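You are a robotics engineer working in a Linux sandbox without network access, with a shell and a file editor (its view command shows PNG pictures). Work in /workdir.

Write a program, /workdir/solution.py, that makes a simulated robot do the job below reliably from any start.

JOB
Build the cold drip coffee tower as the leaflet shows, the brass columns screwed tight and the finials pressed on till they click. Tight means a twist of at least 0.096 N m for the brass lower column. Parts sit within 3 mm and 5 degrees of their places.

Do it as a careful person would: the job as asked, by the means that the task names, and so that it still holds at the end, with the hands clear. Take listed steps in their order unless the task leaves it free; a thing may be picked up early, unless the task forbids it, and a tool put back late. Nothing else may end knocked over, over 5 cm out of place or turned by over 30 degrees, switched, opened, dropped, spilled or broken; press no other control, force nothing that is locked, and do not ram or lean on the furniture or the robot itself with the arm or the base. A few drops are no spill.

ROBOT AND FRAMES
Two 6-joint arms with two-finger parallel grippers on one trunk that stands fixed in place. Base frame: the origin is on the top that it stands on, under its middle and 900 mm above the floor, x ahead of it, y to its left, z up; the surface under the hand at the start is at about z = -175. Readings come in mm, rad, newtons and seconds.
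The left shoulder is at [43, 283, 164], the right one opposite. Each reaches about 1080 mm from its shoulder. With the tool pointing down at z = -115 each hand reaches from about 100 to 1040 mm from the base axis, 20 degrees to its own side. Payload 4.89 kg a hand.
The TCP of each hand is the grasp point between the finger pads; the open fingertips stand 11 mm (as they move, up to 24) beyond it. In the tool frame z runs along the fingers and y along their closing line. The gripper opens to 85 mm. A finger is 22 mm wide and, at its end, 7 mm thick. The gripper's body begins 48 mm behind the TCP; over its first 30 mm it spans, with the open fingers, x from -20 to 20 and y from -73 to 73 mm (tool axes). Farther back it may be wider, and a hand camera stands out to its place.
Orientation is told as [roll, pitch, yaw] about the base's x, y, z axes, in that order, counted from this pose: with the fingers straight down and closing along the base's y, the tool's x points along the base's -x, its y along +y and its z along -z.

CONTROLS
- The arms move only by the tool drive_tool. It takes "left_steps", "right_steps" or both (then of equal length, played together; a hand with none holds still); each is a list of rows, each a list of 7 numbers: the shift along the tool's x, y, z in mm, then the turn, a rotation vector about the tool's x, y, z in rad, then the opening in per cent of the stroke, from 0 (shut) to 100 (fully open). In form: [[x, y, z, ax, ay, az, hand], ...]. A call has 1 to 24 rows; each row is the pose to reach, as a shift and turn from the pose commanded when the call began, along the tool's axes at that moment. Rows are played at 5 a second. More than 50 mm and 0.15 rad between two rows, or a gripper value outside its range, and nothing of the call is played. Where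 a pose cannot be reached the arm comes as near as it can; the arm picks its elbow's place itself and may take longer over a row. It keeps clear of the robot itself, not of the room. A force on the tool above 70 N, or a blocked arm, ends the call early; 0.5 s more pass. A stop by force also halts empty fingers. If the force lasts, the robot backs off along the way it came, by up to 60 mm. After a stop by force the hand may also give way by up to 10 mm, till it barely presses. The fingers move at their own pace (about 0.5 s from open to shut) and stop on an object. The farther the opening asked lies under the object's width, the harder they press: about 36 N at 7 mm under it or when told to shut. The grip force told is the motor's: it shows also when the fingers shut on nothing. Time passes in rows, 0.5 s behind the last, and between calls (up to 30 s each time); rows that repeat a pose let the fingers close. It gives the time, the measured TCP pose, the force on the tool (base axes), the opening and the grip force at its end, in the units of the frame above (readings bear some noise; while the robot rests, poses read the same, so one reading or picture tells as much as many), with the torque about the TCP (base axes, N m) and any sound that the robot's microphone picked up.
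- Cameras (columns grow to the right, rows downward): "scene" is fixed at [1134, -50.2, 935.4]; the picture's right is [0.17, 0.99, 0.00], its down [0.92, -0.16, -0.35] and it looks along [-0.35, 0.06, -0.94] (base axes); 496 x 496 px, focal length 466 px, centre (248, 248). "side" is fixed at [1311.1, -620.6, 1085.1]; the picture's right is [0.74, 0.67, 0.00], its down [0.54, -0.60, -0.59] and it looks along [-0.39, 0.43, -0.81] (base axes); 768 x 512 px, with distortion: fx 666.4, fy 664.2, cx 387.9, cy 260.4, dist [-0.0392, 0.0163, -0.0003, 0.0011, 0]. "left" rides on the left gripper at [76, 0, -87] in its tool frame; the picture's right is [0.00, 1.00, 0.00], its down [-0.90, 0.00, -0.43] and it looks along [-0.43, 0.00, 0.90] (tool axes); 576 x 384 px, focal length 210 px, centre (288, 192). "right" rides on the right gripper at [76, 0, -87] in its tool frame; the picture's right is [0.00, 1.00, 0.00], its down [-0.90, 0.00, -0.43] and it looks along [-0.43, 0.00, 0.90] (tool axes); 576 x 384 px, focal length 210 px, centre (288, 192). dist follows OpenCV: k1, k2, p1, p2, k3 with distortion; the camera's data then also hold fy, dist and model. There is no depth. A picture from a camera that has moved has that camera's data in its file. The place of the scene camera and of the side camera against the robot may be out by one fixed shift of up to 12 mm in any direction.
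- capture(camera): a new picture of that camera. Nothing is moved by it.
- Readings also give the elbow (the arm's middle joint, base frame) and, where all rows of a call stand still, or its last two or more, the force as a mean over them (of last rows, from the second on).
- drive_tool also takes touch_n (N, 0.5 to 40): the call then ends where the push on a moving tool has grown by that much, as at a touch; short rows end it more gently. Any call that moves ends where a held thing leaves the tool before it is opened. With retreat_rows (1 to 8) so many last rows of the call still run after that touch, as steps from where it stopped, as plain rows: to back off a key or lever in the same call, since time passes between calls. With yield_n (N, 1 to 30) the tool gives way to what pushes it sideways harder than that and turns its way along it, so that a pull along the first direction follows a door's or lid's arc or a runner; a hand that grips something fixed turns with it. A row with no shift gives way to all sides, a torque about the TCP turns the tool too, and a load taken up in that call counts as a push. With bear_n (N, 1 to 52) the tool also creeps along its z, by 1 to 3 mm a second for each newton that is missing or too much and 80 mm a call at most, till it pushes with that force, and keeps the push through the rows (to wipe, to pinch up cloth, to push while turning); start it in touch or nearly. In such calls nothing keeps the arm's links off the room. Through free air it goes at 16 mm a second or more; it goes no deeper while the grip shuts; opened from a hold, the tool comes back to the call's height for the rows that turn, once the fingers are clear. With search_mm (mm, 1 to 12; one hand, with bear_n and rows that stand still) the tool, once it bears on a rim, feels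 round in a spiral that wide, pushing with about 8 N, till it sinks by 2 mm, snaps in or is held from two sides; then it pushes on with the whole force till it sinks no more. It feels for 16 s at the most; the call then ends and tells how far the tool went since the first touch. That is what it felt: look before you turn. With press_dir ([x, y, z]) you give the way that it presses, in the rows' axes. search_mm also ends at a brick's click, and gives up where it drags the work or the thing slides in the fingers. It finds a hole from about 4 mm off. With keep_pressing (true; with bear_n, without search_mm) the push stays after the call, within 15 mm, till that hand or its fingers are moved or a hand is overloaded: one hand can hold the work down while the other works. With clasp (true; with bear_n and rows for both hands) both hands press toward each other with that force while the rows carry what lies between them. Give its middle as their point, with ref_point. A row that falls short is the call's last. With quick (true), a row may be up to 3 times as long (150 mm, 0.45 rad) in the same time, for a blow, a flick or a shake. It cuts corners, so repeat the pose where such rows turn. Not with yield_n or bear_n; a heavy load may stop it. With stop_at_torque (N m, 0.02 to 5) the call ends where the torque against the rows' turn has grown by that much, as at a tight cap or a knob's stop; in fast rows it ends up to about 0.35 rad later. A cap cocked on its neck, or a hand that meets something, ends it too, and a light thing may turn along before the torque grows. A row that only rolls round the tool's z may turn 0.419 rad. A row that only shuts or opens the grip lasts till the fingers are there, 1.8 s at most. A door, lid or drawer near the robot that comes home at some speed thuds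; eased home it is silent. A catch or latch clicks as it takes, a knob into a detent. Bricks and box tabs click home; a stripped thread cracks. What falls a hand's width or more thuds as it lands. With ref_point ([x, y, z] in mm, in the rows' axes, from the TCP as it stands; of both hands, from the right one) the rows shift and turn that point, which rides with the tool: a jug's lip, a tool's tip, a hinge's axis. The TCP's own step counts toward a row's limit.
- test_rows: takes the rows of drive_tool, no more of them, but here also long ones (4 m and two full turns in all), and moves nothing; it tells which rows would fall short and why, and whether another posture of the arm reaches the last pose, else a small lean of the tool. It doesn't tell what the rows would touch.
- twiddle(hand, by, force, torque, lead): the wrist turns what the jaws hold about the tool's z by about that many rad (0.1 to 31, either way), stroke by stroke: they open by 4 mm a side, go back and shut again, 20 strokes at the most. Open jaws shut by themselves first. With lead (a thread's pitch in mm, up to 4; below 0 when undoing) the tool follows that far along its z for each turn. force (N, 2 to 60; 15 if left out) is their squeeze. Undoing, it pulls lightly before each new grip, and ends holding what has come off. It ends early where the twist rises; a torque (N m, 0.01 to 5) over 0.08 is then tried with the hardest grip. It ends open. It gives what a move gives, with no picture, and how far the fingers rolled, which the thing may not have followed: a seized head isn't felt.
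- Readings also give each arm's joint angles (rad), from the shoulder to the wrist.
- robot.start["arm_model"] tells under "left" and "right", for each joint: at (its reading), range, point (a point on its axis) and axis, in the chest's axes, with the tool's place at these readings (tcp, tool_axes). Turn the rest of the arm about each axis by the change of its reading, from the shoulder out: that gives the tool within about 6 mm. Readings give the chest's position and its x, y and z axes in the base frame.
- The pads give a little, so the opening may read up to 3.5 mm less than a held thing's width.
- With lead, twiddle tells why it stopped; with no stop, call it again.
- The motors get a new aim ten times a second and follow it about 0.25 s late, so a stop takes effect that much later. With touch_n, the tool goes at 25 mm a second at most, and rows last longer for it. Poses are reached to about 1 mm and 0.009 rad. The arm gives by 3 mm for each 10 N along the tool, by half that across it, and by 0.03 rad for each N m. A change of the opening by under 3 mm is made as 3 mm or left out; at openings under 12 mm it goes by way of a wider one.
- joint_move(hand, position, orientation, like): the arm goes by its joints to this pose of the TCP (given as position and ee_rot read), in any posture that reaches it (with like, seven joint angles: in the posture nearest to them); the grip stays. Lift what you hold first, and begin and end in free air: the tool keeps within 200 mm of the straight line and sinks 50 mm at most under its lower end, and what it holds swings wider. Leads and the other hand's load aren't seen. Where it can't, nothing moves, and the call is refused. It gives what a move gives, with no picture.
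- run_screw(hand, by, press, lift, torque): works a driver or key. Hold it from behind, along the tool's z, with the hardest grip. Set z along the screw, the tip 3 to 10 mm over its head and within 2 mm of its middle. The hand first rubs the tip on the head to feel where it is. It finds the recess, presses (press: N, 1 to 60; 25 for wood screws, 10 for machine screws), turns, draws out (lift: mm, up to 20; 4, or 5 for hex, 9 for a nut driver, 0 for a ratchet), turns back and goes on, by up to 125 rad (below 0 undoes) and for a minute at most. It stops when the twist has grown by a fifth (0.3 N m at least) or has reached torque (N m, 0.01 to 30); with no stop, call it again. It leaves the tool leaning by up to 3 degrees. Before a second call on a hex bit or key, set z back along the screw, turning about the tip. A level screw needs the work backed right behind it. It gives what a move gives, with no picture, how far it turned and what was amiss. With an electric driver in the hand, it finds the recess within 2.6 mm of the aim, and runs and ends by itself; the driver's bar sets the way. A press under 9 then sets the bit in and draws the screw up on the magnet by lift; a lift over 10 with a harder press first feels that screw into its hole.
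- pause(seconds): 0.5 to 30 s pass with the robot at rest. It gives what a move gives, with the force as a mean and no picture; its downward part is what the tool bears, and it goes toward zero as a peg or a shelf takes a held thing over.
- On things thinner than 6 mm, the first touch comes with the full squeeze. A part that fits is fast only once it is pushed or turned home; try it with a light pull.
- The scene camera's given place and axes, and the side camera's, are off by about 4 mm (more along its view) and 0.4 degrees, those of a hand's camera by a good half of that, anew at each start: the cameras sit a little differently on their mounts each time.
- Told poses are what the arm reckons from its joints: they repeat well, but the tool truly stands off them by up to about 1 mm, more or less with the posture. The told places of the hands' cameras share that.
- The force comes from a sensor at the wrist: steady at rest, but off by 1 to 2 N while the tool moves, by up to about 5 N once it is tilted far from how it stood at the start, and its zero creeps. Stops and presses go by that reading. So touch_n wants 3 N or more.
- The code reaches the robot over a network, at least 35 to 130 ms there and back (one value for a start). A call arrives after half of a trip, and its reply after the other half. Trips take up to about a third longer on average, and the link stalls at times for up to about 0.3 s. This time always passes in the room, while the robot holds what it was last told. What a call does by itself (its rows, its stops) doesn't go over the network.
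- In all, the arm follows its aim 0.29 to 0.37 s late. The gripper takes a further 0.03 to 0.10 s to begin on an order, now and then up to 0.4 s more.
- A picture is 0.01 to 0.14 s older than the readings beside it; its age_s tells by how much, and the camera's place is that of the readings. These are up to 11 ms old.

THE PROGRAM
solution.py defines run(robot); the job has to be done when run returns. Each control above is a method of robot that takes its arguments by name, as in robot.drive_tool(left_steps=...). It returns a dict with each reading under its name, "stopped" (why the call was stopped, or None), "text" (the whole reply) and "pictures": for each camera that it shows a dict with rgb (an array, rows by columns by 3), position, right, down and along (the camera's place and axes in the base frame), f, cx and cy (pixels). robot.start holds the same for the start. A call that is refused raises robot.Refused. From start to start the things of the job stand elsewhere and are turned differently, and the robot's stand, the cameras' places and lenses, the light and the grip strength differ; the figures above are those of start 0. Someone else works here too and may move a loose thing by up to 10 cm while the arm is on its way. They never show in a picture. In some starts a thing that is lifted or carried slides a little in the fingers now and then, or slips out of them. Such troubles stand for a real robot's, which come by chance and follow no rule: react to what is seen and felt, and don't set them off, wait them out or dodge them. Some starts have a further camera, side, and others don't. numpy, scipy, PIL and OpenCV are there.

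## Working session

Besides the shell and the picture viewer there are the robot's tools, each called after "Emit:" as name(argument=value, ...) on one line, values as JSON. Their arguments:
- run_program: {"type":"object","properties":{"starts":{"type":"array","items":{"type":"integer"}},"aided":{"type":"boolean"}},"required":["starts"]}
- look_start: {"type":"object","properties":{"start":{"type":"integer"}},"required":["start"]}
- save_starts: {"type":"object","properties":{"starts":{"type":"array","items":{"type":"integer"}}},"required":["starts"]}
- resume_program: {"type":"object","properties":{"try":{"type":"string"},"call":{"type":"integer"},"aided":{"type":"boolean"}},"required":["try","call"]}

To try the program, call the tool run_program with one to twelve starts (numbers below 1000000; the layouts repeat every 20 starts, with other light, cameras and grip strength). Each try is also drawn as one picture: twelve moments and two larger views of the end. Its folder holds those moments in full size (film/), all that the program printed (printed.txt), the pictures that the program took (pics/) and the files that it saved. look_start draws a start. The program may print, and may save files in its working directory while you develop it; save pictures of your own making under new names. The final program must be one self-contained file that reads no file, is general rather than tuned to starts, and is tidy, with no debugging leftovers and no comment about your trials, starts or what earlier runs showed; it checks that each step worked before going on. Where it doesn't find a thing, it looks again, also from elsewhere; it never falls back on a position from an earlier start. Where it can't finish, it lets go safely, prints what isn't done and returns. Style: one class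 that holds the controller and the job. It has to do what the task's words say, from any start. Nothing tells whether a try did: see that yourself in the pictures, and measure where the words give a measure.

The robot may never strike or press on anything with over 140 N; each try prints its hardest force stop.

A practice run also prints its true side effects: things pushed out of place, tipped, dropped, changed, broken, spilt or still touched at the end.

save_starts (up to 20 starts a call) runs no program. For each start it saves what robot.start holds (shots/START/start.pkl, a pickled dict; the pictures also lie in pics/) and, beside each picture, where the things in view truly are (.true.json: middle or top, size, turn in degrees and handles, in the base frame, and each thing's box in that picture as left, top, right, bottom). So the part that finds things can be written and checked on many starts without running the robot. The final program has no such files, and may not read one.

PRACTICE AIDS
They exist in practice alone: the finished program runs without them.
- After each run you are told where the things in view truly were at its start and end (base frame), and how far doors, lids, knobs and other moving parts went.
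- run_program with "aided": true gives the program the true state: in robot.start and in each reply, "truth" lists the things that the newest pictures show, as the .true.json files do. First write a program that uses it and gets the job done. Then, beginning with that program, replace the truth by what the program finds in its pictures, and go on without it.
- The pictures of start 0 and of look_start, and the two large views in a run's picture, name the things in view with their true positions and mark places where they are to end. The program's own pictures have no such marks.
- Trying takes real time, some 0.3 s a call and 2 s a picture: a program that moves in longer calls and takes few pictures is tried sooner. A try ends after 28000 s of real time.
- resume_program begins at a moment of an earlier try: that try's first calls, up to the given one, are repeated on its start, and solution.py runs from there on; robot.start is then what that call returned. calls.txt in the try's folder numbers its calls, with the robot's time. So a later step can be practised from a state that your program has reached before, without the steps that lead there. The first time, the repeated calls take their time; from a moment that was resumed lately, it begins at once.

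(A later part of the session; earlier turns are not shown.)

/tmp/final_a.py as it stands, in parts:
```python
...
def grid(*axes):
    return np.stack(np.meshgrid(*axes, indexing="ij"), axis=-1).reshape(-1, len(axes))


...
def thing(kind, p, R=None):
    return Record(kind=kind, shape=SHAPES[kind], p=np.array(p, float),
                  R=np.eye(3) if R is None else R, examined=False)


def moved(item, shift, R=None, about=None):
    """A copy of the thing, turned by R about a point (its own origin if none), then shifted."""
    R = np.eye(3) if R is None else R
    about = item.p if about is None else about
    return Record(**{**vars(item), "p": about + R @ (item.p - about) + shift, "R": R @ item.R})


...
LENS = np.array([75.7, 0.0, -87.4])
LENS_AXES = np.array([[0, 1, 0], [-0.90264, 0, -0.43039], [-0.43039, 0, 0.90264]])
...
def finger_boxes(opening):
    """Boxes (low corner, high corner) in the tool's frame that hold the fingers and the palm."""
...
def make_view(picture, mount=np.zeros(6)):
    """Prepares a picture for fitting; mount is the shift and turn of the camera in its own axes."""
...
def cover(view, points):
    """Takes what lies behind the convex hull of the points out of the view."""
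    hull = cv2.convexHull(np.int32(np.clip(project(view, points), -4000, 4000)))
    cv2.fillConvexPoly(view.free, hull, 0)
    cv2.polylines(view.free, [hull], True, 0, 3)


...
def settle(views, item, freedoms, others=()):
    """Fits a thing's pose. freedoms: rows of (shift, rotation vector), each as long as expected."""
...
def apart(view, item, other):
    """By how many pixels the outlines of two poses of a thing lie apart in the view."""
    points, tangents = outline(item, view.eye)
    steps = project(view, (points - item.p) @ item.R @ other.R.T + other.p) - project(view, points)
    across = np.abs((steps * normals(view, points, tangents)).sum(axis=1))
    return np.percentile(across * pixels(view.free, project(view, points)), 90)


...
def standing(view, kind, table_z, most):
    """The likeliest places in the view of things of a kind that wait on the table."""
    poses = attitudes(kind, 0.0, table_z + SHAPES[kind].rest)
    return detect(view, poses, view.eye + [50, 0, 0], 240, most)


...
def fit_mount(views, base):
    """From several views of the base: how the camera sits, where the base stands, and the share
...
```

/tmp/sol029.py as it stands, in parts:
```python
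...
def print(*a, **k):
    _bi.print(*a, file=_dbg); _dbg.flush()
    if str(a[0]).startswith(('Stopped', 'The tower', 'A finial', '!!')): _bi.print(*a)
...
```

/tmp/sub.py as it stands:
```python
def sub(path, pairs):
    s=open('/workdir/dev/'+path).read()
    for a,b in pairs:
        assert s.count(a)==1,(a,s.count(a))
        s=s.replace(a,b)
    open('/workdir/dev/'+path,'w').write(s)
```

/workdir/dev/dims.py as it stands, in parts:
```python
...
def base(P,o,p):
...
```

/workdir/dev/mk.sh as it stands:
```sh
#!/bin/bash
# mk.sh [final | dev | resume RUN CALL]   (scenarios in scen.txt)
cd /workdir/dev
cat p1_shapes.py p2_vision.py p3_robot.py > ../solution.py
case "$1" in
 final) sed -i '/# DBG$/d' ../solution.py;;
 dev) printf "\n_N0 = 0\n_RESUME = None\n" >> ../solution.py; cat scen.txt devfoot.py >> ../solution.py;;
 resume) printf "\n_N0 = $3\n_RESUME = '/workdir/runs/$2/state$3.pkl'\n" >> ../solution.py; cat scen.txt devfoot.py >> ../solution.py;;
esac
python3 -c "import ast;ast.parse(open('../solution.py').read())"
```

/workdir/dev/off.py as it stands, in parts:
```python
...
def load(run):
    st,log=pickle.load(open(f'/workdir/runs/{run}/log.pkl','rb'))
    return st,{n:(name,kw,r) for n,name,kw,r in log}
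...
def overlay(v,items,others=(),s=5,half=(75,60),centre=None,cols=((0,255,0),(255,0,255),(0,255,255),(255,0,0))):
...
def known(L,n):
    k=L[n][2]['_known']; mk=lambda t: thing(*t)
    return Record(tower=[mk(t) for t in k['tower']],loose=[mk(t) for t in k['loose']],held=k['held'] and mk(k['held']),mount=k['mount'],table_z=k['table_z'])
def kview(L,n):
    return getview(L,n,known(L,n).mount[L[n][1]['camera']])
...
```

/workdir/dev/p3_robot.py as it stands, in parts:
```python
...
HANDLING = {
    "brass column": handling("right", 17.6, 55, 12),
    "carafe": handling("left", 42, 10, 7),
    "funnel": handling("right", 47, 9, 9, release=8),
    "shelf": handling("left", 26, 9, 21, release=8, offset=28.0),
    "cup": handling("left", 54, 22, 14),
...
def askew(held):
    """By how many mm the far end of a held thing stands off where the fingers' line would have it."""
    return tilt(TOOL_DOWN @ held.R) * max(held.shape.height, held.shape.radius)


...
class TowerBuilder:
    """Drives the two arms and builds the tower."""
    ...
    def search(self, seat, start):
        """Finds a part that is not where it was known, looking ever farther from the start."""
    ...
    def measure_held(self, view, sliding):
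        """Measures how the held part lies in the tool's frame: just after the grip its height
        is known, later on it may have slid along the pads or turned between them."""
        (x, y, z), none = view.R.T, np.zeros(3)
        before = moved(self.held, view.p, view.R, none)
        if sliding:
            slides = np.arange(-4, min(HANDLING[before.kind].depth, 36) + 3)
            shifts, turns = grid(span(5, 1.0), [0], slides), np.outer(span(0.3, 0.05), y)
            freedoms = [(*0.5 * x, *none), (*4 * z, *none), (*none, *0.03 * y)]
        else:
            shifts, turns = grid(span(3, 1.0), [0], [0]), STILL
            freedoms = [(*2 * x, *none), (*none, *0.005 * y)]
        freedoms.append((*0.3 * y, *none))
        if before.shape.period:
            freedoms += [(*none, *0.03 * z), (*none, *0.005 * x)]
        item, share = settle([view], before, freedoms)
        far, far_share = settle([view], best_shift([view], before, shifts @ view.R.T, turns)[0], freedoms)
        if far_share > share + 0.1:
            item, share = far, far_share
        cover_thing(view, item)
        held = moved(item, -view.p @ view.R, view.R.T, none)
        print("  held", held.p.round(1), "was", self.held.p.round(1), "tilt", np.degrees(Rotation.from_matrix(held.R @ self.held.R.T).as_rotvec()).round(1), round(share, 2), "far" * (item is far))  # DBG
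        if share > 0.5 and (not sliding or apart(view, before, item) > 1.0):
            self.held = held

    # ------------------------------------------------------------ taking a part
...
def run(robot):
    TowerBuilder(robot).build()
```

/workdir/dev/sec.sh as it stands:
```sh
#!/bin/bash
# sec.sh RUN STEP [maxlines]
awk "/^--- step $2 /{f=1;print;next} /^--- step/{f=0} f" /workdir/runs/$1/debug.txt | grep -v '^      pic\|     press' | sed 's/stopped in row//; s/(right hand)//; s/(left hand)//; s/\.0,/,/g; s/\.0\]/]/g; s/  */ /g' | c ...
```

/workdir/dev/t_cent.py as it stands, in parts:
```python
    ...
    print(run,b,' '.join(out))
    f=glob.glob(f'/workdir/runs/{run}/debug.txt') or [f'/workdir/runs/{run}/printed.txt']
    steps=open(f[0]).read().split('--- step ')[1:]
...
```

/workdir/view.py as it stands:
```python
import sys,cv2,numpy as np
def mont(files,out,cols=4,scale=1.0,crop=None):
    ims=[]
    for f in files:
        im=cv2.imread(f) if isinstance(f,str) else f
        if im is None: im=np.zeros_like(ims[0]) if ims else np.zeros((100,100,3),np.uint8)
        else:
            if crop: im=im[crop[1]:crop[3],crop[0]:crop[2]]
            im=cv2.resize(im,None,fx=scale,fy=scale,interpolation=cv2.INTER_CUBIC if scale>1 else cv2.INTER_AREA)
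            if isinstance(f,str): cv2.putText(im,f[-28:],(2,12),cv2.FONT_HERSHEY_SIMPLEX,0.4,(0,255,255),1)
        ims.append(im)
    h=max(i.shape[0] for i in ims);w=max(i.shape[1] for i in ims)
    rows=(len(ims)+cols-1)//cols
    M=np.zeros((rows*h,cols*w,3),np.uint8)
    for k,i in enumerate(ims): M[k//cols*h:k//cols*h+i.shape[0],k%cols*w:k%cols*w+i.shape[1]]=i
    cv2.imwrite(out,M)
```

View /workdir/v/a.png

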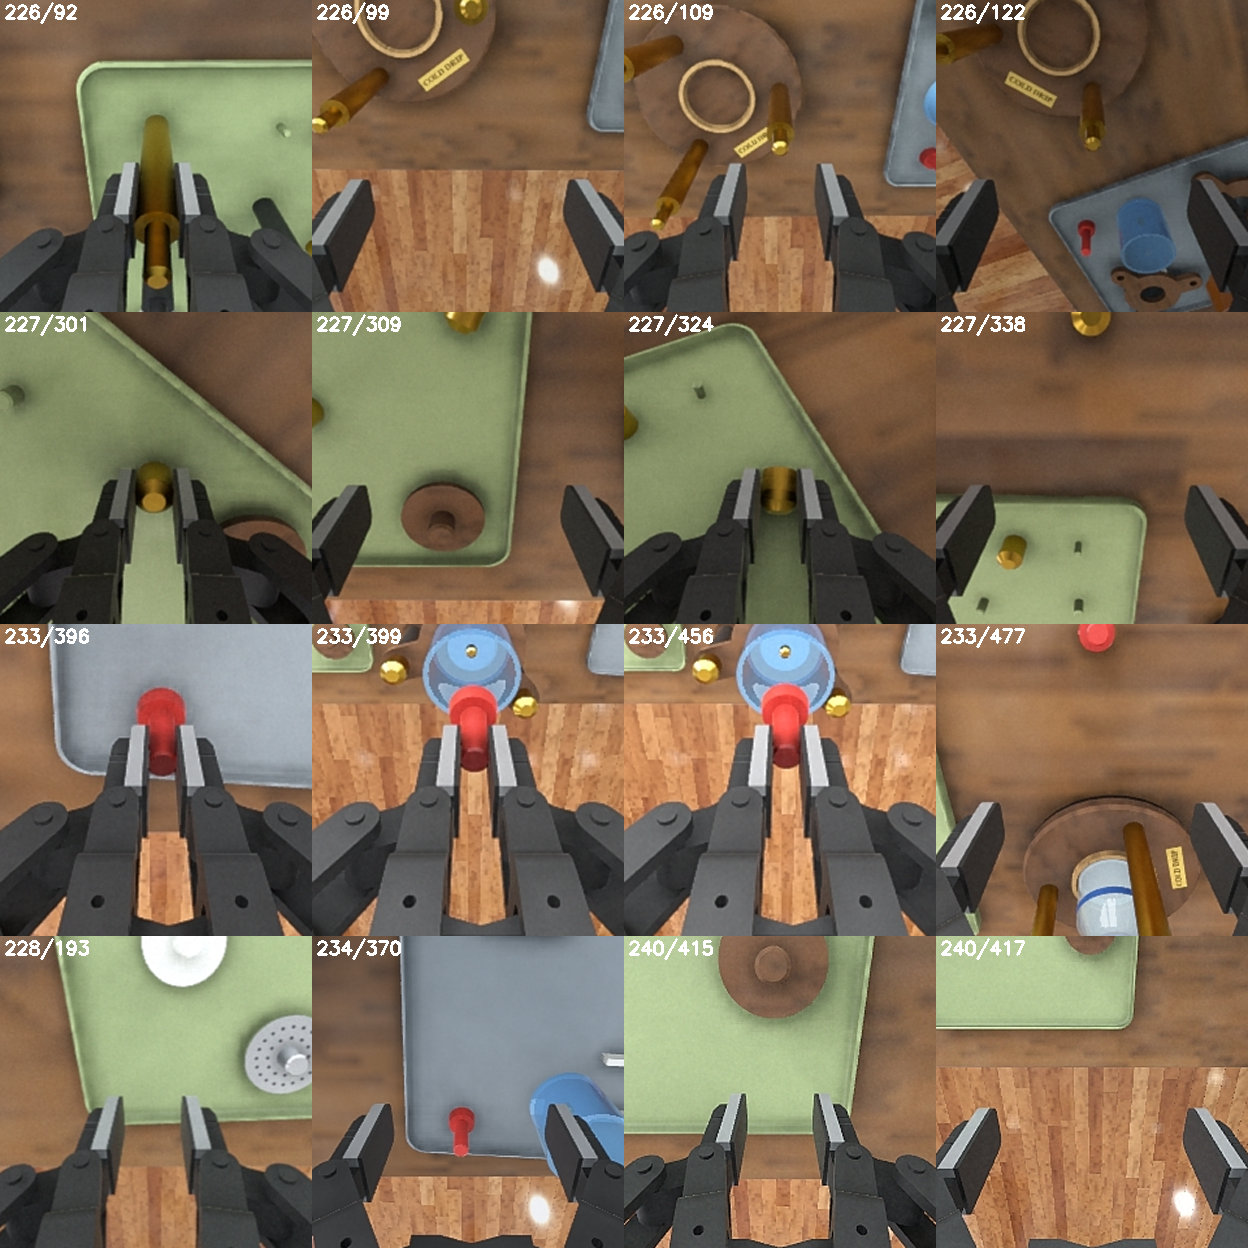

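```bash
cd /workdir; cat > /tmp/v4.py <<'EOF'
exec(open('/workdir/dev/off.py').read())
import json,glob
def pv(s,n,w):
    f=glob.glob(f'/workdir/runs/030_start{s}/pics/{n:03d}_*.png')[0]; j=json.load(open(f[:-4]+'.json')); j['rgb']=cv2.imread(f)[...,::-1].copy()
    v=make_view(j); v.R=v.told_axes.T@LENS_AXES; v.p=v.told_eye-v.R@LENS; v.rgb=j['rgb']
    for low,high in finger_boxes(w): cover(v,grid(*zip(low,high))@v.R.T+v.p)
    return v
b=TowerBuilder.__new__(TowerBuilder); ims=[]
v=pv(233,396,11.6); it=thing('valve',[839,202,-171+0.5]); b.held=moved(it,-v.p@v.R,v.R.T,np.zeros(3)); b.held.p[1]=0
b.measure_held(v,False); ims.append(overlay(pv(233,396,11.6),[moved(b.held,v.p,v.R,np.zeros(3))],s=7,half=(30,42)))
for n in (399,410,456):
    v=pv(233,n,11.6); b.measure_held(v,True); print(n,v.p.round(1),b.held.p.round(1),round(askew(b.held),2))
    ims.append(overlay(pv(233,n,11.6),[moved(b.held,v.p,v.R,np.zeros(3))],s=7,half=(30,42)))
cv2.imwrite('/workdir/v/a.png',np.hstack(ims[:3]))
EOF
python3 /tmp/v4.py; awk '$1>=355 && $1<=400' runs/030_start233/calls.txt | awk '{printf "%s %s %s; ", $1,$2,substr($4,1,3)}'
```

```text
  held [-1.6  0.2 53. ] was [ 0.  0. 53.] tilt [0. 0. 0.] 0.26 
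  held [-0.2  0.  52.5] was [ 0.  0. 53.] tilt [-0.  -0.4  0. ] 0.31 
399 [769.  -15.3 186.4] [ 0.  0. 53.] 0.17
  held [-0.   0.1 54.5] was [ 0.  0. 53.] tilt [ 0.  -0.1  0. ] 0.33 
410 [769.9 -15.8 185.9] [ 0.  0. 53.] 0.17
  held [ 0.2  0.  54.5] was [ 0.  0. 53.] tilt [-0.   0.2  0. ] 0.29 
456 [770.2 -15.  186.3] [ 0.  0. 53.] 0.17
355 856.3 dri; 356 856.4 cap; 357 857.4 dri; 358 860.0 dri; 359 861.1 dri; 360 861.2 cap; 361 862.4 dri; 362 866.6 dri; 363 866.7 cap; 364 867.9 dri; 365 871.5 dri; 366 875.1 dri; 367 876.3 dri; 368 877.5 dri; 369 878.6 dri; 370 879.9 dri; 371 880.9 dri; 372 882.8 dri; 373 884.2 dri; 374 884.3 cap; 375 885.5 dri; 376 889.1 dri; 377 892.7 dri; 378 893.9 dri; 379 895.0 dri; 380 896.2 dri; 381 897.6 dri; 382 898.5 dri; 383 900.5 dri; 384 901.9 dri; 385 902.0 cap; 386 903.2 dri; 387 906.8 dri; 388 910.4 dri; 389 911.5 dri; 390 912.7 dri; 391 913.8 dri; 392 915.2 dri; 393 916.1 dri; 394 918.1 dri; 395 919.5 dri; 396 919.6 cap; 397 920.8 dri; 398 924.4 dri; 399 928.0 dri; 400 929.1 dri; 
```

View /workdir/v/a.png

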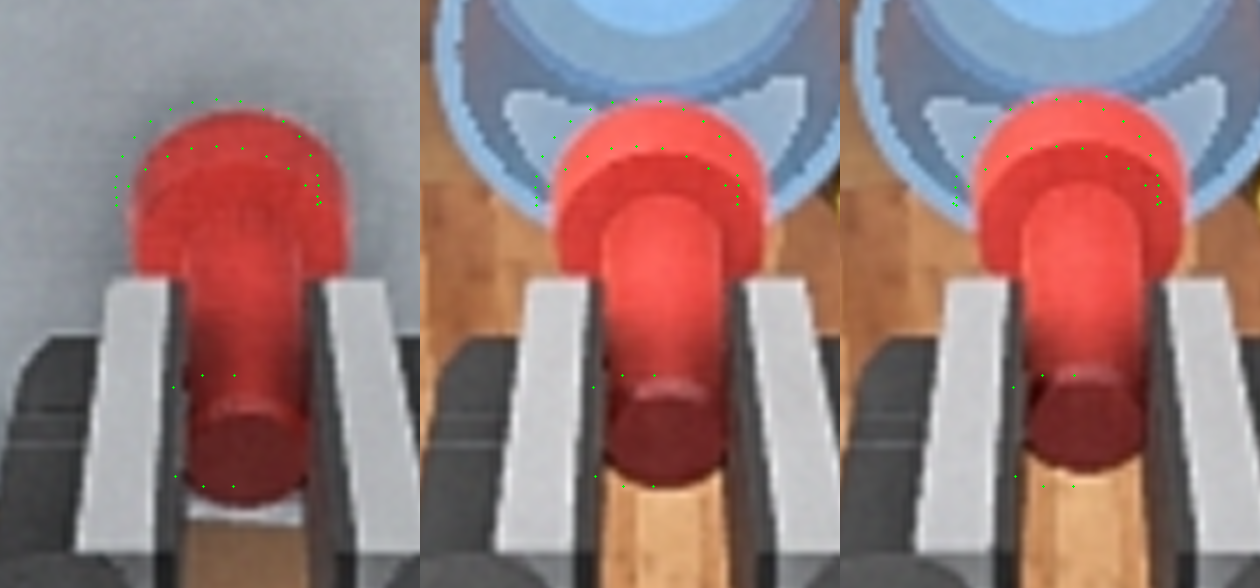

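```bash
cd /workdir; python3 - <<'EOF'
s=open('/tmp/v4.py').read()
s=s.replace("def pv(s,n,w):","M=np.zeros(6)\ndef pv(s,n,w):").replace("make_view(j)","make_view(j,M)")
s=s.replace("b=TowerBuilder","""ns=[int(f.split('/')[-1][:3]) for f in sorted(glob.glob('/workdir/runs/030_start233/pics/*_left.png'))][1:6]; print(ns)
vs=[pv(233,n,85) for n in ns]; base=standing(vs[0],'base',-175,3)[0]; M,base,share=fit_mount(vs,base); print(M.round(3),base.p,share)
b=TowerBuilder""").replace("-171+0.5","base.p[2]+4")
s=s.replace("(399,410,456)","(399,410,422,433,444,456)")
open('/tmp/v4.py','w').write(s)
EOF
python3 /tmp/v4.py
```

```text
[24, 27, 29, 32, 34]
[-2.363e+00 -1.453e+00 -1.300e+00 -2.000e-03  1.000e-03  4.000e-03] [ 768.34240693  -15.19246107 -174.14615201] 0.9013761467889908
  held [ 0.6 -0.  52.7] was [ 0.   0.  52.7] tilt [0.  0.2 0. ] 0.68 
  held [ 1.1 -0.  54.5] was [ 0.6 -0.  52.7] tilt [0.  0.9 0. ] 0.84 
399 [769.  -15.3 186.4] [ 0.6 -0.  52.7] 0.23
  held [ 1.9  0.  55.5] was [ 0.6 -0.  52.7] tilt [0.  2.8 0. ] 0.88 
410 [769.9 -15.8 185.9] [ 0.6 -0.  52.7] 0.23
  held [ 1.5  0.1 56.2] was [ 0.6 -0.  52.7] tilt [0.  1.9 0. ] 0.74 
422 [770.2 -15.8 186.1] [ 0.6 -0.  52.7] 0.23
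  held [ 1.3  0.1 56.5] was [ 0.6 -0.  52.7] tilt [0.  1.6 0. ] 0.79 
433 [770.7 -16.  186.6] [ 0.6 -0.  52.7] 0.23
  held [ 1.3  0.  56.5] was [ 0.6 -0.  52.7] tilt [0.  1.5 0. ] 0.79 
444 [770.  -15.3 186.1] [ 0.6 -0.  52.7] 0.23
  held [ 1.3 -0.  56.4] was [ 0.6 -0.  52.7] tilt [-0.   1.4  0. ] 0.76 
456 [770.2 -15.  186.3] [ 0.6 -0.  52.7] 0.23
```

View /workdir/v/a.png

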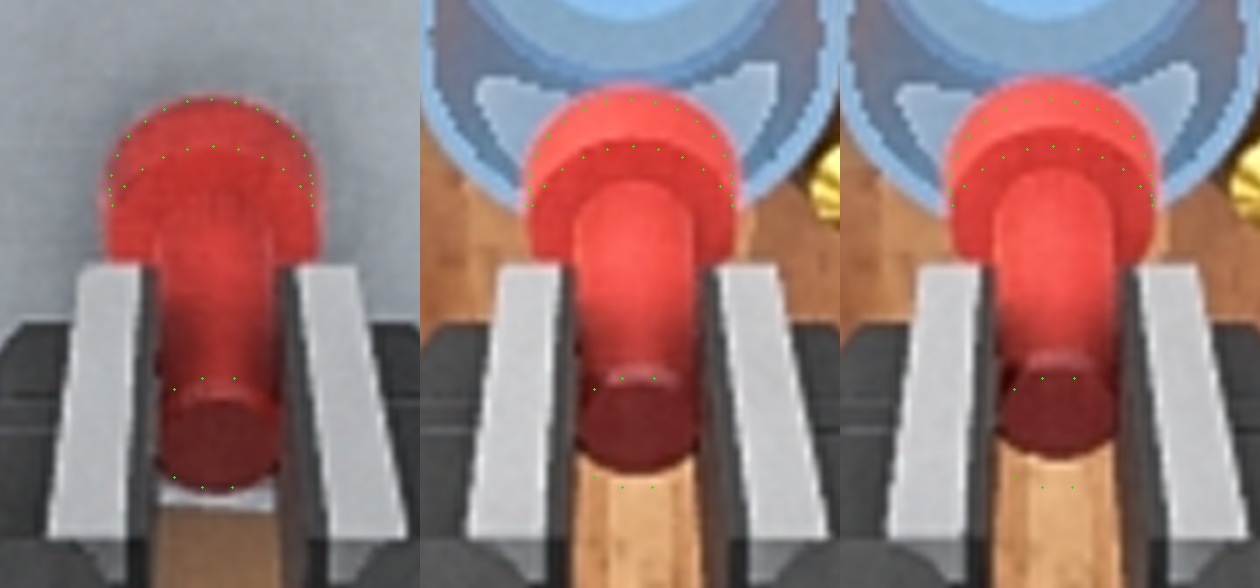

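```bash
cd /workdir; cat > /tmp/v5.py <<'EOF'
exec(open('/workdir/dev/off.py').read())
import glob,os,re,builtins
from multiprocessing import Pool
_ap=apart; _cov=cover_thing
def one(run):
    global apart, cover_thing, print
    st,L=load(run); out=[]
    txt=open(f'/workdir/runs/{run}/debug.txt').read()
    for m in re.finditer(r'pic #(\d+)\n  held [^\n]*\n  tower ',txt):
        n=int(m.group(1)); K=known(L,n); v=kview(L,n)
        if not K.held: continue
        b=TowerBuilder.__new__(TowerBuilder); b.held=K.held; got={}
        def cov(view,item):
            before=moved(K.held,view.p,view.R,np.zeros(3)); got['new']=_ap(view,before,item); _cov(view,item); got['old']=_ap(view,before,item)
            got['item']=moved(item,-view.p@view.R,view.R.T,np.zeros(3))
        cover_thing=cov
        def pr(*a): got['share']=a[-2]
        print=pr
        b.measure_held(v,True); cover_thing=_cov
        d=got['item'].p-K.held.p
        mm=re.search(r'touch ([^\[]*)\[([^\]]*)\]',txt[m.end():m.end()+900])
        gap=float(mm.group(2).split()[2]) if mm else np.nan
        out.append((run[4:].replace('start',''),n,K.held.kind,round(got['old'],2),round(got['new'],2),d.round(1),round(askew(got['item']),1),got['share'],gap,bool(mm and 'None' not in mm.group(1))))
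    return out
runs=[os.path.basename(p) for p in sorted(glob.glob('/workdir/runs/017_*')+glob.glob('/workdir/runs/029_*')+glob.glob('/workdir/runs/014_*'))]
with Pool(2) as P: res=sum(P.map(one,runs),[])
pickle.dump(res,open('/tmp/v5.pkl','wb'))
print=builtins.print
print(len(res))
for kind in HANDLING:
    a=np.array([r[4] for r in res if r[2]==kind]); print(kind,len(a),np.percentile(a,[50,75,90,97]).round(2),(a>1).sum())
for r in res:
    if r[4]>1.0: print(*r)
EOF
time python3 /tmp/v5.py 2>&1 | tail -90
```

```text
636
brass column 118 [0.18 0.3  0.42 0.63] 2
carafe 35 [0.38 0.47 0.63 0.86] 0
funnel 35 [0.15 0.22 0.27 0.28] 1
shelf 66 [0.25 0.4  0.66 4.19] 4
cup 33 [0.25 0.32 0.41 0.51] 0
filter 33 [0.25 0.29 0.36 0.48] 0
spreader 35 [0.11 0.18 0.3  0.37] 0
black column 95 [0.15 0.21 0.29 0.34] 0
finial 95 [0.19 0.23 0.28 1.1 ] 4
chamber 31 [0.26 0.3  0.41 0.58] 0
valve 30 [0.2  0.28 0.38 0.67] 1
lid 30 [0.28 0.4  0.47 0.59] 0
153 585 valve 0.0 1.27 [1. 0. 1.] 1.6 0.76 1.3 False
160 411 finial 0.0 2.52 [ 0.1 -0.1 -2.6] 0.3 0.97 -1.1 True
202 329 finial 0.0 1.06 [-0.   0.1  0.7] 0.3 0.83 2.0 True
204 254 shelf 5.0 5.53 [-0.3  0.2  4.7] 0.9 0.89 1.0 False
204 271 finial 2.79 2.94 [ 0.1 -0.   2.8] 0.2 0.85 1.8 True
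206 60 brass column 12.39 23.64 [-1.3 -0.2 23.3] 1.3 0.83 -0.6 True
208 244 shelf 4.44 5.97 [-0.   0.2  5.3] 1.0 0.86 0.7 False
209 366 finial 0.0 1.26 [-0.1  0.1  1.1] 0.4 0.76 2.9 True
212 144 shelf 1.93 2.52 [-0.8  0.3  2.3] 0.6 0.8 1.2 False
212 264 shelf 2.25 4.12 [0.4 0.2 2.4] 0.5 0.82 1.5 False
215 57 brass column 0.0 4.18 [-0.8  0.2  4.4] 0.8 0.87 6.4 True
215 113 funnel 0.0 5.16 [ 0.2 -0.  -3.6] 1.2 0.56 0.3 False
real	0m44.232s
user	1m1.541s
sys	0m4.843s
```

```bash
cd /workdir; cat > /tmp/v6.py <<'EOF'
exec(open('/workdir/dev/off.py').read())
res=pickle.load(open('/tmp/v5.pkl','rb'))
for kind in HANDLING:
    a=np.array([r[7] for r in res if r[2]==kind]); print(kind,np.percentile(a,[0,10,50]).round(2),end='; ')
print()
ims=[]
for r in res:
    if r[4]>1.0:
        run=[x for x in ('014','017','029') if __import__('os').path.exists(f'/workdir/runs/{x}_start{r[0]}')][0]+'_start'+r[0]
        st,L=load(run); n=r[1]; K=known(L,n); v=kview(L,n); before=moved(K.held,v.p,v.R,np.zeros(3))
        s0=settle([v],before,np.array([[.05,0,0,0,0,0]]))[1]
        print(r[:3],r[5],'new',r[7],'old pose',round(s0,2))
        if r[2] in('funnel','valve'):
            ims.append(overlay(v,[before,moved(before,v.R@r[5])],s=5,half=(60,55)))
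cv2.imwrite('/workdir/v/a.png',np.hstack(ims))
EOF
python3 /tmp/v6.py; dev/sec.sh 029_start215 5
```

```text
brass column [0.64 0.77 0.88]; carafe [0.66 0.84 0.93]; funnel [0.56 0.84 0.93]; shelf [0.67 0.74 0.83]; cup [0.83 0.88 0.95]; filter [0.65 0.68 0.77]; spreader [0.66 0.72 0.8 ]; black column [0.53 0.74 0.88]; finial [0.72 0.79 0.9 ]; chamber [0.78 0.87 0.97]; valve [0.74 0.77 0.83]; lid [0.63 0.69 0.82]; 
('153', 585, 'valve') [1. 0. 1.] new 0.76 old pose 0.21
('160', 411, 'finial') [ 0.1 -0.1 -2.6] new 0.97 old pose 0.15
('202', 329, 'finial') [-0.   0.1  0.7] new 0.83 old pose 0.45
('204', 254, 'shelf') [-0.3  0.2  4.7] new 0.89 old pose 0.27
('204', 271, 'finial') [ 0.1 -0.   2.8] new 0.85 old pose 0.3
('206', 60, 'brass column') [-1.3 -0.2 23.3] new 0.83 old pose 0.62
('208', 244, 'shelf') [-0.   0.2  5.3] new 0.86 old pose 0.18
('209', 366, 'finial') [-0.1  0.1  1.1] new 0.76 old pose 0.24
('212', 144, 'shelf') [-0.8  0.3  2.3] new 0.8 old pose 0.26
('212', 264, 'shelf') [0.4 0.2 2.4] new 0.82 old pose 0.2
('215', 57, 'brass column') [-0.8  0.2  4.4] new 0.87 old pose 0.55
('215', 113, 'funnel') [ 0.2 -0.  -3.6] new 0.56 old pose 0.04
--- step 5 funnel call 103 t 439.8 real 585 cpu 33
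 -- attempt 1 call 103
take funnel [ 750.1 -481.3 -170. ] 0.91 yaw -1.1 lean 0 room 10.0 cost 2.2 None
 width 45.6 None
 held [ 0.2 0. 32.9] was [-0.6 -0. 32.9] tilt [ 0. -0.1 -0. ] 0.97 
carry funnel yaw -0.35 room 9.8
 held [ 0.4 -0. 29.2] was [ 0.2 0. 32.9] tilt [-0. 3.1 -0. ] 0.56 
 tower [ 0.4 -0.3 0. ] -0.004 0.77
 part carafe [ 699.6 -115. -154. ] [-0.3 -0. ] -0.002 0.74
 touch None [0. 0.6 0.3] [0.7, 0, 1]
 tower [-0.4 0.1 0. ] -0.0 0.76
 part funnel [ 699.1 -114.1 -97. ] [-0.8 0.4] -0.0 0.87
```

View /workdir/v/a.png

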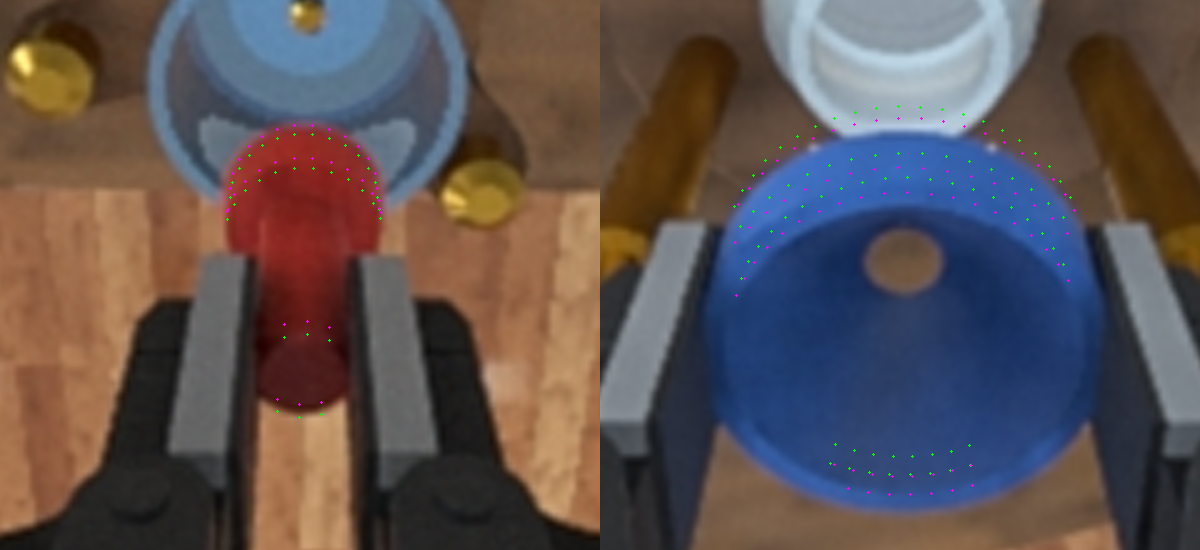

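```bash
cd /workdir; cat > /tmp/e.py <<'EOF'
exec(open('/tmp/sub.py').read())
sub('p3_robot.py',[
('''        cover_thing(view, item)
        held = moved(item, -view.p @ view.R, view.R.T, none)
''','''        held = moved(item, -view.p @ view.R, view.R.T, none)
'''),
('''        if share > 0.5 and (not sliding or apart(view, before, item) > 1.0):
            self.held = held
''','''        if share > 0.6 and (not sliding or apart(view, before, item) > 1.0):
            self.held = held
        cover_thing(view, item)
'''),
])
EOF
python3 /tmp/e.py; echo "_SCEN = {}" > dev/scen.txt; dev/mk.sh dev; grep -n -A8 'if far_share > share' dev/p3_robot.py | cut -c1-130
```

```text
502:        if far_share > share + 0.1:
503-            item, share = far, far_share
504-        held = moved(item, -view.p @ view.R, view.R.T, none)
505-        print("  held", held.p.round(1), "was", self.held.p.round(1), "tilt", np.degrees(Rotation.from_matrix(held.R @ self.he
506-        if share > 0.6 and (not sliding or apart(view, before, item) > 1.0):
507-            self.held = held
508-        cover_thing(view, item)
509-
510-    # ------------------------------------------------------------ taking a part
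```

Emit:
run_program(starts=[233,215], aided=true)

```text
start 233: the program ran to its end; ended at 1018 s after 425 calls; force stops 0; side effects: none; picture: runs/031_start233/film.png
truly, at the start (base frame, mm): coffee tower base middle [768.0, -15.0, -159.0], turned -166.0 degrees; small coffee carafe middle [636.0, 390.0, -138.0], turned 85.0 degrees; carafe funnel middle [750.0, -380.0, -161.0], turned 90.0 degrees; black upper column middle [675.0, -375.0, -122.0], turned 90.0 degrees; black upper column middle [675.0, -290.0, -122.0], turned 90.0 degrees; black upper column middle [675.0, -205.0, -122.0], turned 90.0 degrees; walnut tower shelf middle [639.0, 249.0, -155.0], turned 85.0 degrees; walnut tower shelf middle [792.0, 346.0, -155.0], turned 85.0 degrees; amber grounds cup middle [710.0, 384.0, -141.0], turned 85.0 degrees; white filter disc middle [820.0, -375.0, -155.0], turned 90.0 degrees; steel drip spreader middle [820.0, -290.0, -159.0], turned 90.0 degrees; blue water chamber middle [766.0, 208.0, -136.0], turned 85.0 degrees; red drip valve middle [839.0, 202.0, -149.0], turned 85.0 degrees; walnut chamber lid middle [820.0, -205.0, -158.0], turned 90.0 degrees; brass lower column middle [605.0, -375.0, -113.0], turned 90.0 degrees; brass lower column middle [605.0, -290.0, -113.0], turned 90.0 degrees
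truly, at the end (base frame, mm): coffee tower base middle [768.0, -15.0, -159.0], turned -166.0 degrees; small coffee carafe middle [768.0, -15.0, -122.0], turned 71.0 degrees; carafe funnel middle [768.0, -15.0, -88.0], turned 133.0 degrees; black upper column middle [711.0, 1.0, -3.0], turned 90.0 degrees; black upper column middle [811.0, 27.0, -3.0], turned 90.0 degrees; black upper column middle [783.0, -73.0, -3.0], turned 100.0 degrees; walnut tower shelf middle [754.0, -10.0, -56.0], turned 74.0 degrees; walnut tower shelf middle [754.0, -11.0, 32.0], turned 74.0 degrees; amber grounds cup middle [769.0, -16.0, -36.0], turned 89.0 degrees; white filter disc middle [769.0, -16.0, -32.0], turned 90.0 degrees; steel drip spreader middle [768.0, -16.0, -1.0], turned 90.0 degrees; blue water chamber middle [769.0, -15.0, 57.0], turned 86.0 degrees; red drip valve middle [769.0, -15.0, 62.0], turned 84.0 degrees; walnut chamber lid middle [769.0, -15.0, 99.0], turned 90.0 degrees; brass lower column middle [711.0, 2.0, -97.0], turned 96.0 degrees; brass lower column middle [812.0, 27.0, -97.0], turned 95.0 degrees
!! layout 13 {}
!! step 1 brass column took 2 attempts
!! step 13 shelf took 2 attempts
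The tower is built.
!! end call 425 sim 1018 real 1291 cpu 106

start 215: the program ran to its end; ended at 952 s after 397 calls; force stops 0; side effects: none; picture: runs/031_start215/film.png
truly, at the start (base frame, mm): coffee tower base middle [700.0, -113.0, -159.0], turned 71.0 degrees; small coffee carafe middle [632.0, 272.0, -138.0], turned 90.0 degrees; carafe funnel middle [750.0, -480.0, -161.0], turned 90.0 degrees; black upper column middle [675.0, -475.0, -122.0], turned 90.0 degrees; black upper column middle [675.0, -390.0, -122.0], turned 90.0 degrees; black upper column middle [675.0, -305.0, -122.0], turned 90.0 degrees; walnut tower shelf middle [646.0, 132.0, -155.0], turned 90.0 degrees; walnut tower shelf middle [792.0, 241.0, -155.0], turned 90.0 degrees; amber grounds cup middle [707.0, 272.0, -141.0], turned 90.0 degrees; white filter disc middle [820.0, -475.0, -155.0], turned 90.0 degrees; steel drip spreader middle [820.0, -390.0, -159.0], turned 90.0 degrees; blue water chamber middle [776.0, 101.0, -136.0], turned 90.0 degrees; red drip valve middle [849.0, 101.0, -149.0], turned 90.0 degrees; walnut chamber lid middle [820.0, -305.0, -158.0], turned 90.0 degrees; brass lower column middle [605.0, -475.0, -113.0], turned 90.0 degrees; brass lower column middle [605.0, -390.0, -113.0], turned 90.0 degrees
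truly, at the end (base frame, mm): coffee tower base middle [700.0, -113.0, -159.0], turned 72.0 degrees; small coffee carafe middle [699.0, -113.0, -122.0], turned 70.0 degrees; carafe funnel middle [700.0, -114.0, -88.0], turned 132.0 degrees; black upper column middle [745.0, -73.0, -3.0], turned 95.0 degrees; black upper column middle [712.0, -173.0, -3.0], turned 100.0 degrees; black upper column middle [643.0, -94.0, -3.0], turned 89.0 degrees; walnut tower shelf middle [686.0, -108.0, -56.0], turned 71.0 degrees; walnut tower shelf middle [686.0, -109.0, 32.0], turned 71.0 degrees; amber grounds cup middle [701.0, -114.0, -36.0], turned 90.0 degrees; white filter disc middle [701.0, -114.0, -32.0], turned 90.0 degrees; steel drip spreader middle [701.0, -114.0, -1.0], turned 90.0 degrees; blue water chamber middle [701.0, -114.0, 57.0], turned 90.0 degrees; red drip valve middle [702.0, -114.0, 62.0], turned 90.0 degrees; walnut chamber lid middle [701.0, -114.0, 99.0], turned 90.0 degrees; brass lower column middle [745.0, -74.0, -97.0], turned 97.0 degrees; brass lower column middle [712.0, -172.0, -97.0], turned 96.0 degrees
!! layout 15 {}
!! step 7 cup took 2 attempts
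The tower is built.
!! end call 397 sim 952 real 1235 cpu 101
```

```bash
cd /workdir; python3 - <<'EOF'
import re,numpy as np
for s in (233,215):
    txt=open(f'/workdir/runs/031_start{s}/debug.txt').read()
    for sec in txt.split('--- step ')[1:]:
        for m in re.finditer(r'held \[([^\]]*)\] was \[([^\]]*)\][^\n]*\n  tower[^\n]*\n(?:[^\n]*\n){1,6}?  touch ([^\n]*)',sec):
            d=np.array(m.group(1).split(),float)-np.array(m.group(2).split(),float)
            if np.abs(d).max()>0.9: print(s,sec[:18].split(' call')[0],d.round(1),m.group(3)[:80])
EOF
dev/sec.sh 031_start233 1 30; dev/sec.sh 031_start233 13 30
```

```text
233 7 cup [-0.1  0.1  3. ] None [-0.2 -0.2  1.3] [-1.0, 0.4, -0.2]
233 13 shelf [0.2 0.1 3.9] None [-0.1  0.   1.5] [-0.9, 0.8, 0.7]
215 17 chamber [ 0.3 -0.1  4.5] None [0.4 0.8 1.2] [-0.6, 0.0, 0.2]
--- step 1 brass column call 28 t 64.5 real 74 cpu 21
 -- attempt 1 call 28
take brass column [ 604.3 -205.5 -170.4] 0.87 yaw 0.0 lean 0 room 10.0 cost 0.0 None
 width 18.0 None
 held [ 0.3 -0.2 86.1] was [ 0.4 -0. 86.1] tilt [ 0. 0.1 -0. ] 0.91 
carry brass column yaw 0.0 room 12.0
 #37 drive_tool [' 4 : the held thing left the tool; the commanded pose is now the measured one']
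 -- attempt 2 call 39
 hunches [([605, -206, -112], 0, 0.84, 19)]
 examined brass column [ 604.6 -205.9 -112.6] tilt 0.0 az 72 bottom -170.6 trust 0.92 5 views
take brass column [ 604.8 -205.8 -170.6] 0.87 yaw -0.0 lean 0 room 10.0 cost 0.0 None
 width 18.0 None
 held [ 0.6 -0.4 84.8] was [ 0.4 -0. 84.8] tilt [-0. 0. -0.] 0.78 
carry brass column yaw 0.0 room 12.0
 held [ 0.6 -0.5 84.7] was [ 0.6 -0.4 84.8] tilt [-0. 0. -0.] 0.84 
 tower [-0.8 -0.1 0. ] -0.001 0.88
 part base [ 767.4 -15.3 -174.4] [-0. 0.] -1.318 0.89
 touch 10 : the forc [ 0.2 -0.3 2.8] [-0.5, -0.1, 0.4]
 twiddle 17.977 None [782.2 -73.3 -69.6] 26.5
 #66 twiddle ['stopped: the twist at the wrist rose to the torque asked for']
 twiddle 0.663 the twist at the wrist rose to the torque asked for [782.6 -73. -69.5] 27.5
 tower [-0.3 -0.1 0. ] 0.0 0.88
 part brass column [ 782.1 -73.7 -154.4] [-0. -0.2] 0.0 0.87
!! step 1 brass column took 2 attempts
--- step 13 shelf call 256 t 699.8 real 775 cpu 45
 -- attempt 1 call 256
take shelf [ 807.9 345.1 -158.4] 0.95 yaw 0.44 lean 0 room 10.0 cost 0.9 None
 width 24.1 None
 held [ -0. -27.6 22.8] was [ 0.2 -28. 22.8] tilt [-0.1 0.1 -0. ] 0.95 
carry shelf yaw 0.25 room 12.0
 #265 drive_tool [' 1 : the held thing left the tool; the commanded pose is now the measured one']
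 -- attempt 2 call 267
 hunches [([806, 347, -154], 0, 0.96, 100), ([808, 347, -166], 0, 0.67, 85), ([804, 347, -135], 26, 0.46, 34), ([803, 347, -123], 26, 0.38, 28), ([925, 576, -98], 52, 0.7
 examined shelf [ 807.2 347.3 -154.9] tilt 0.0 az 69 bottom -158.9 trust 0.96 5 views
take shelf [ 807.4 347.3 -158.9] 0.95 yaw 0.44 lean 0 room 10.0 cost 0.9 None
 width 23.5 None
 held [ -0.2 -27.7 23.7] was [ -0.1 -28. 23.7] tilt [ 0. 0. -0.] 0.96 
carry shelf yaw 0.25 room 12.0
 held [ 0. -27.6 27.6] was [ -0.2 -27.7 23.7] tilt [ 0.1 -0.2 -0.2] 0.84 far
 tower [0.5 0.3 0. ] 0.002 0.88
 part black column [783.1 -72.7 -51.4] [0.1 0.1] 0.006 0.95
 part black column [808.9 25. -51.4] [-2. -2.] 0.003 0.0
 part black column [710.4 1.1 -51.4] [-0. 0.] 0.0 1.0
 touch None [-0.1 0. 1.5] [-0.9, 0.8, 0.7]
 tower [-0.1 -0.5 0. ] 0.006 0.84
 part shelf [768.1 -15.4 28.6] [ 0. -0.] 0.784 0.92
!! step 13 shelf took 2 attempts
```

```bash
cd /workdir && cat dev/mk.sh && bash dev/mk.sh final && wc -l solution.py && grep -n "DBG\|print(" solution.py; diff /tmp/final_a.py solution.py; python -m pyflakes solution.py 2>/dev/null; python -c "import ast;ast.parse(open('solution.py').read());print('ok')"
```

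```text
#!/bin/bash
# mk.sh [final | dev | resume RUN CALL]   (scenarios in scen.txt)
cd /workdir/dev
cat p1_shapes.py p2_vision.py p3_robot.py > ../solution.py
case "$1" in
 final) sed -i '/# DBG$/d' ../solution.py;;
 dev) printf "\n_N0 = 0\n_RESUME = None\n" >> ../solution.py; cat scen.txt devfoot.py >> ../solution.py;;
 resume) printf "\n_N0 = $3\n_RESUME = '/workdir/runs/$2/state$3.pkl'\n" >> ../solution.py; cat scen.txt devfoot.py >> ../solution.py;;
esac
python3 -c "import ast;ast.parse(open('../solution.py').read())"
1665 solution.py
1635:        print(f"Stopped: {trouble}. Not fitted:", ", ".join(step.kind for step in self.to_do()))
1656:            print(f"All parts are fitted, but {self.unclicked} of the finials did not click."
1337d1336
<         cover_thing(view, item)
1339c1338
<         if share > 0.5 and (not sliding or apart(view, before, item) > 1.0):
---
>         if share > 0.6 and (not sliding or apart(view, before, item) > 1.0):
1340a1340
>         cover_thing(view, item)
ok
```

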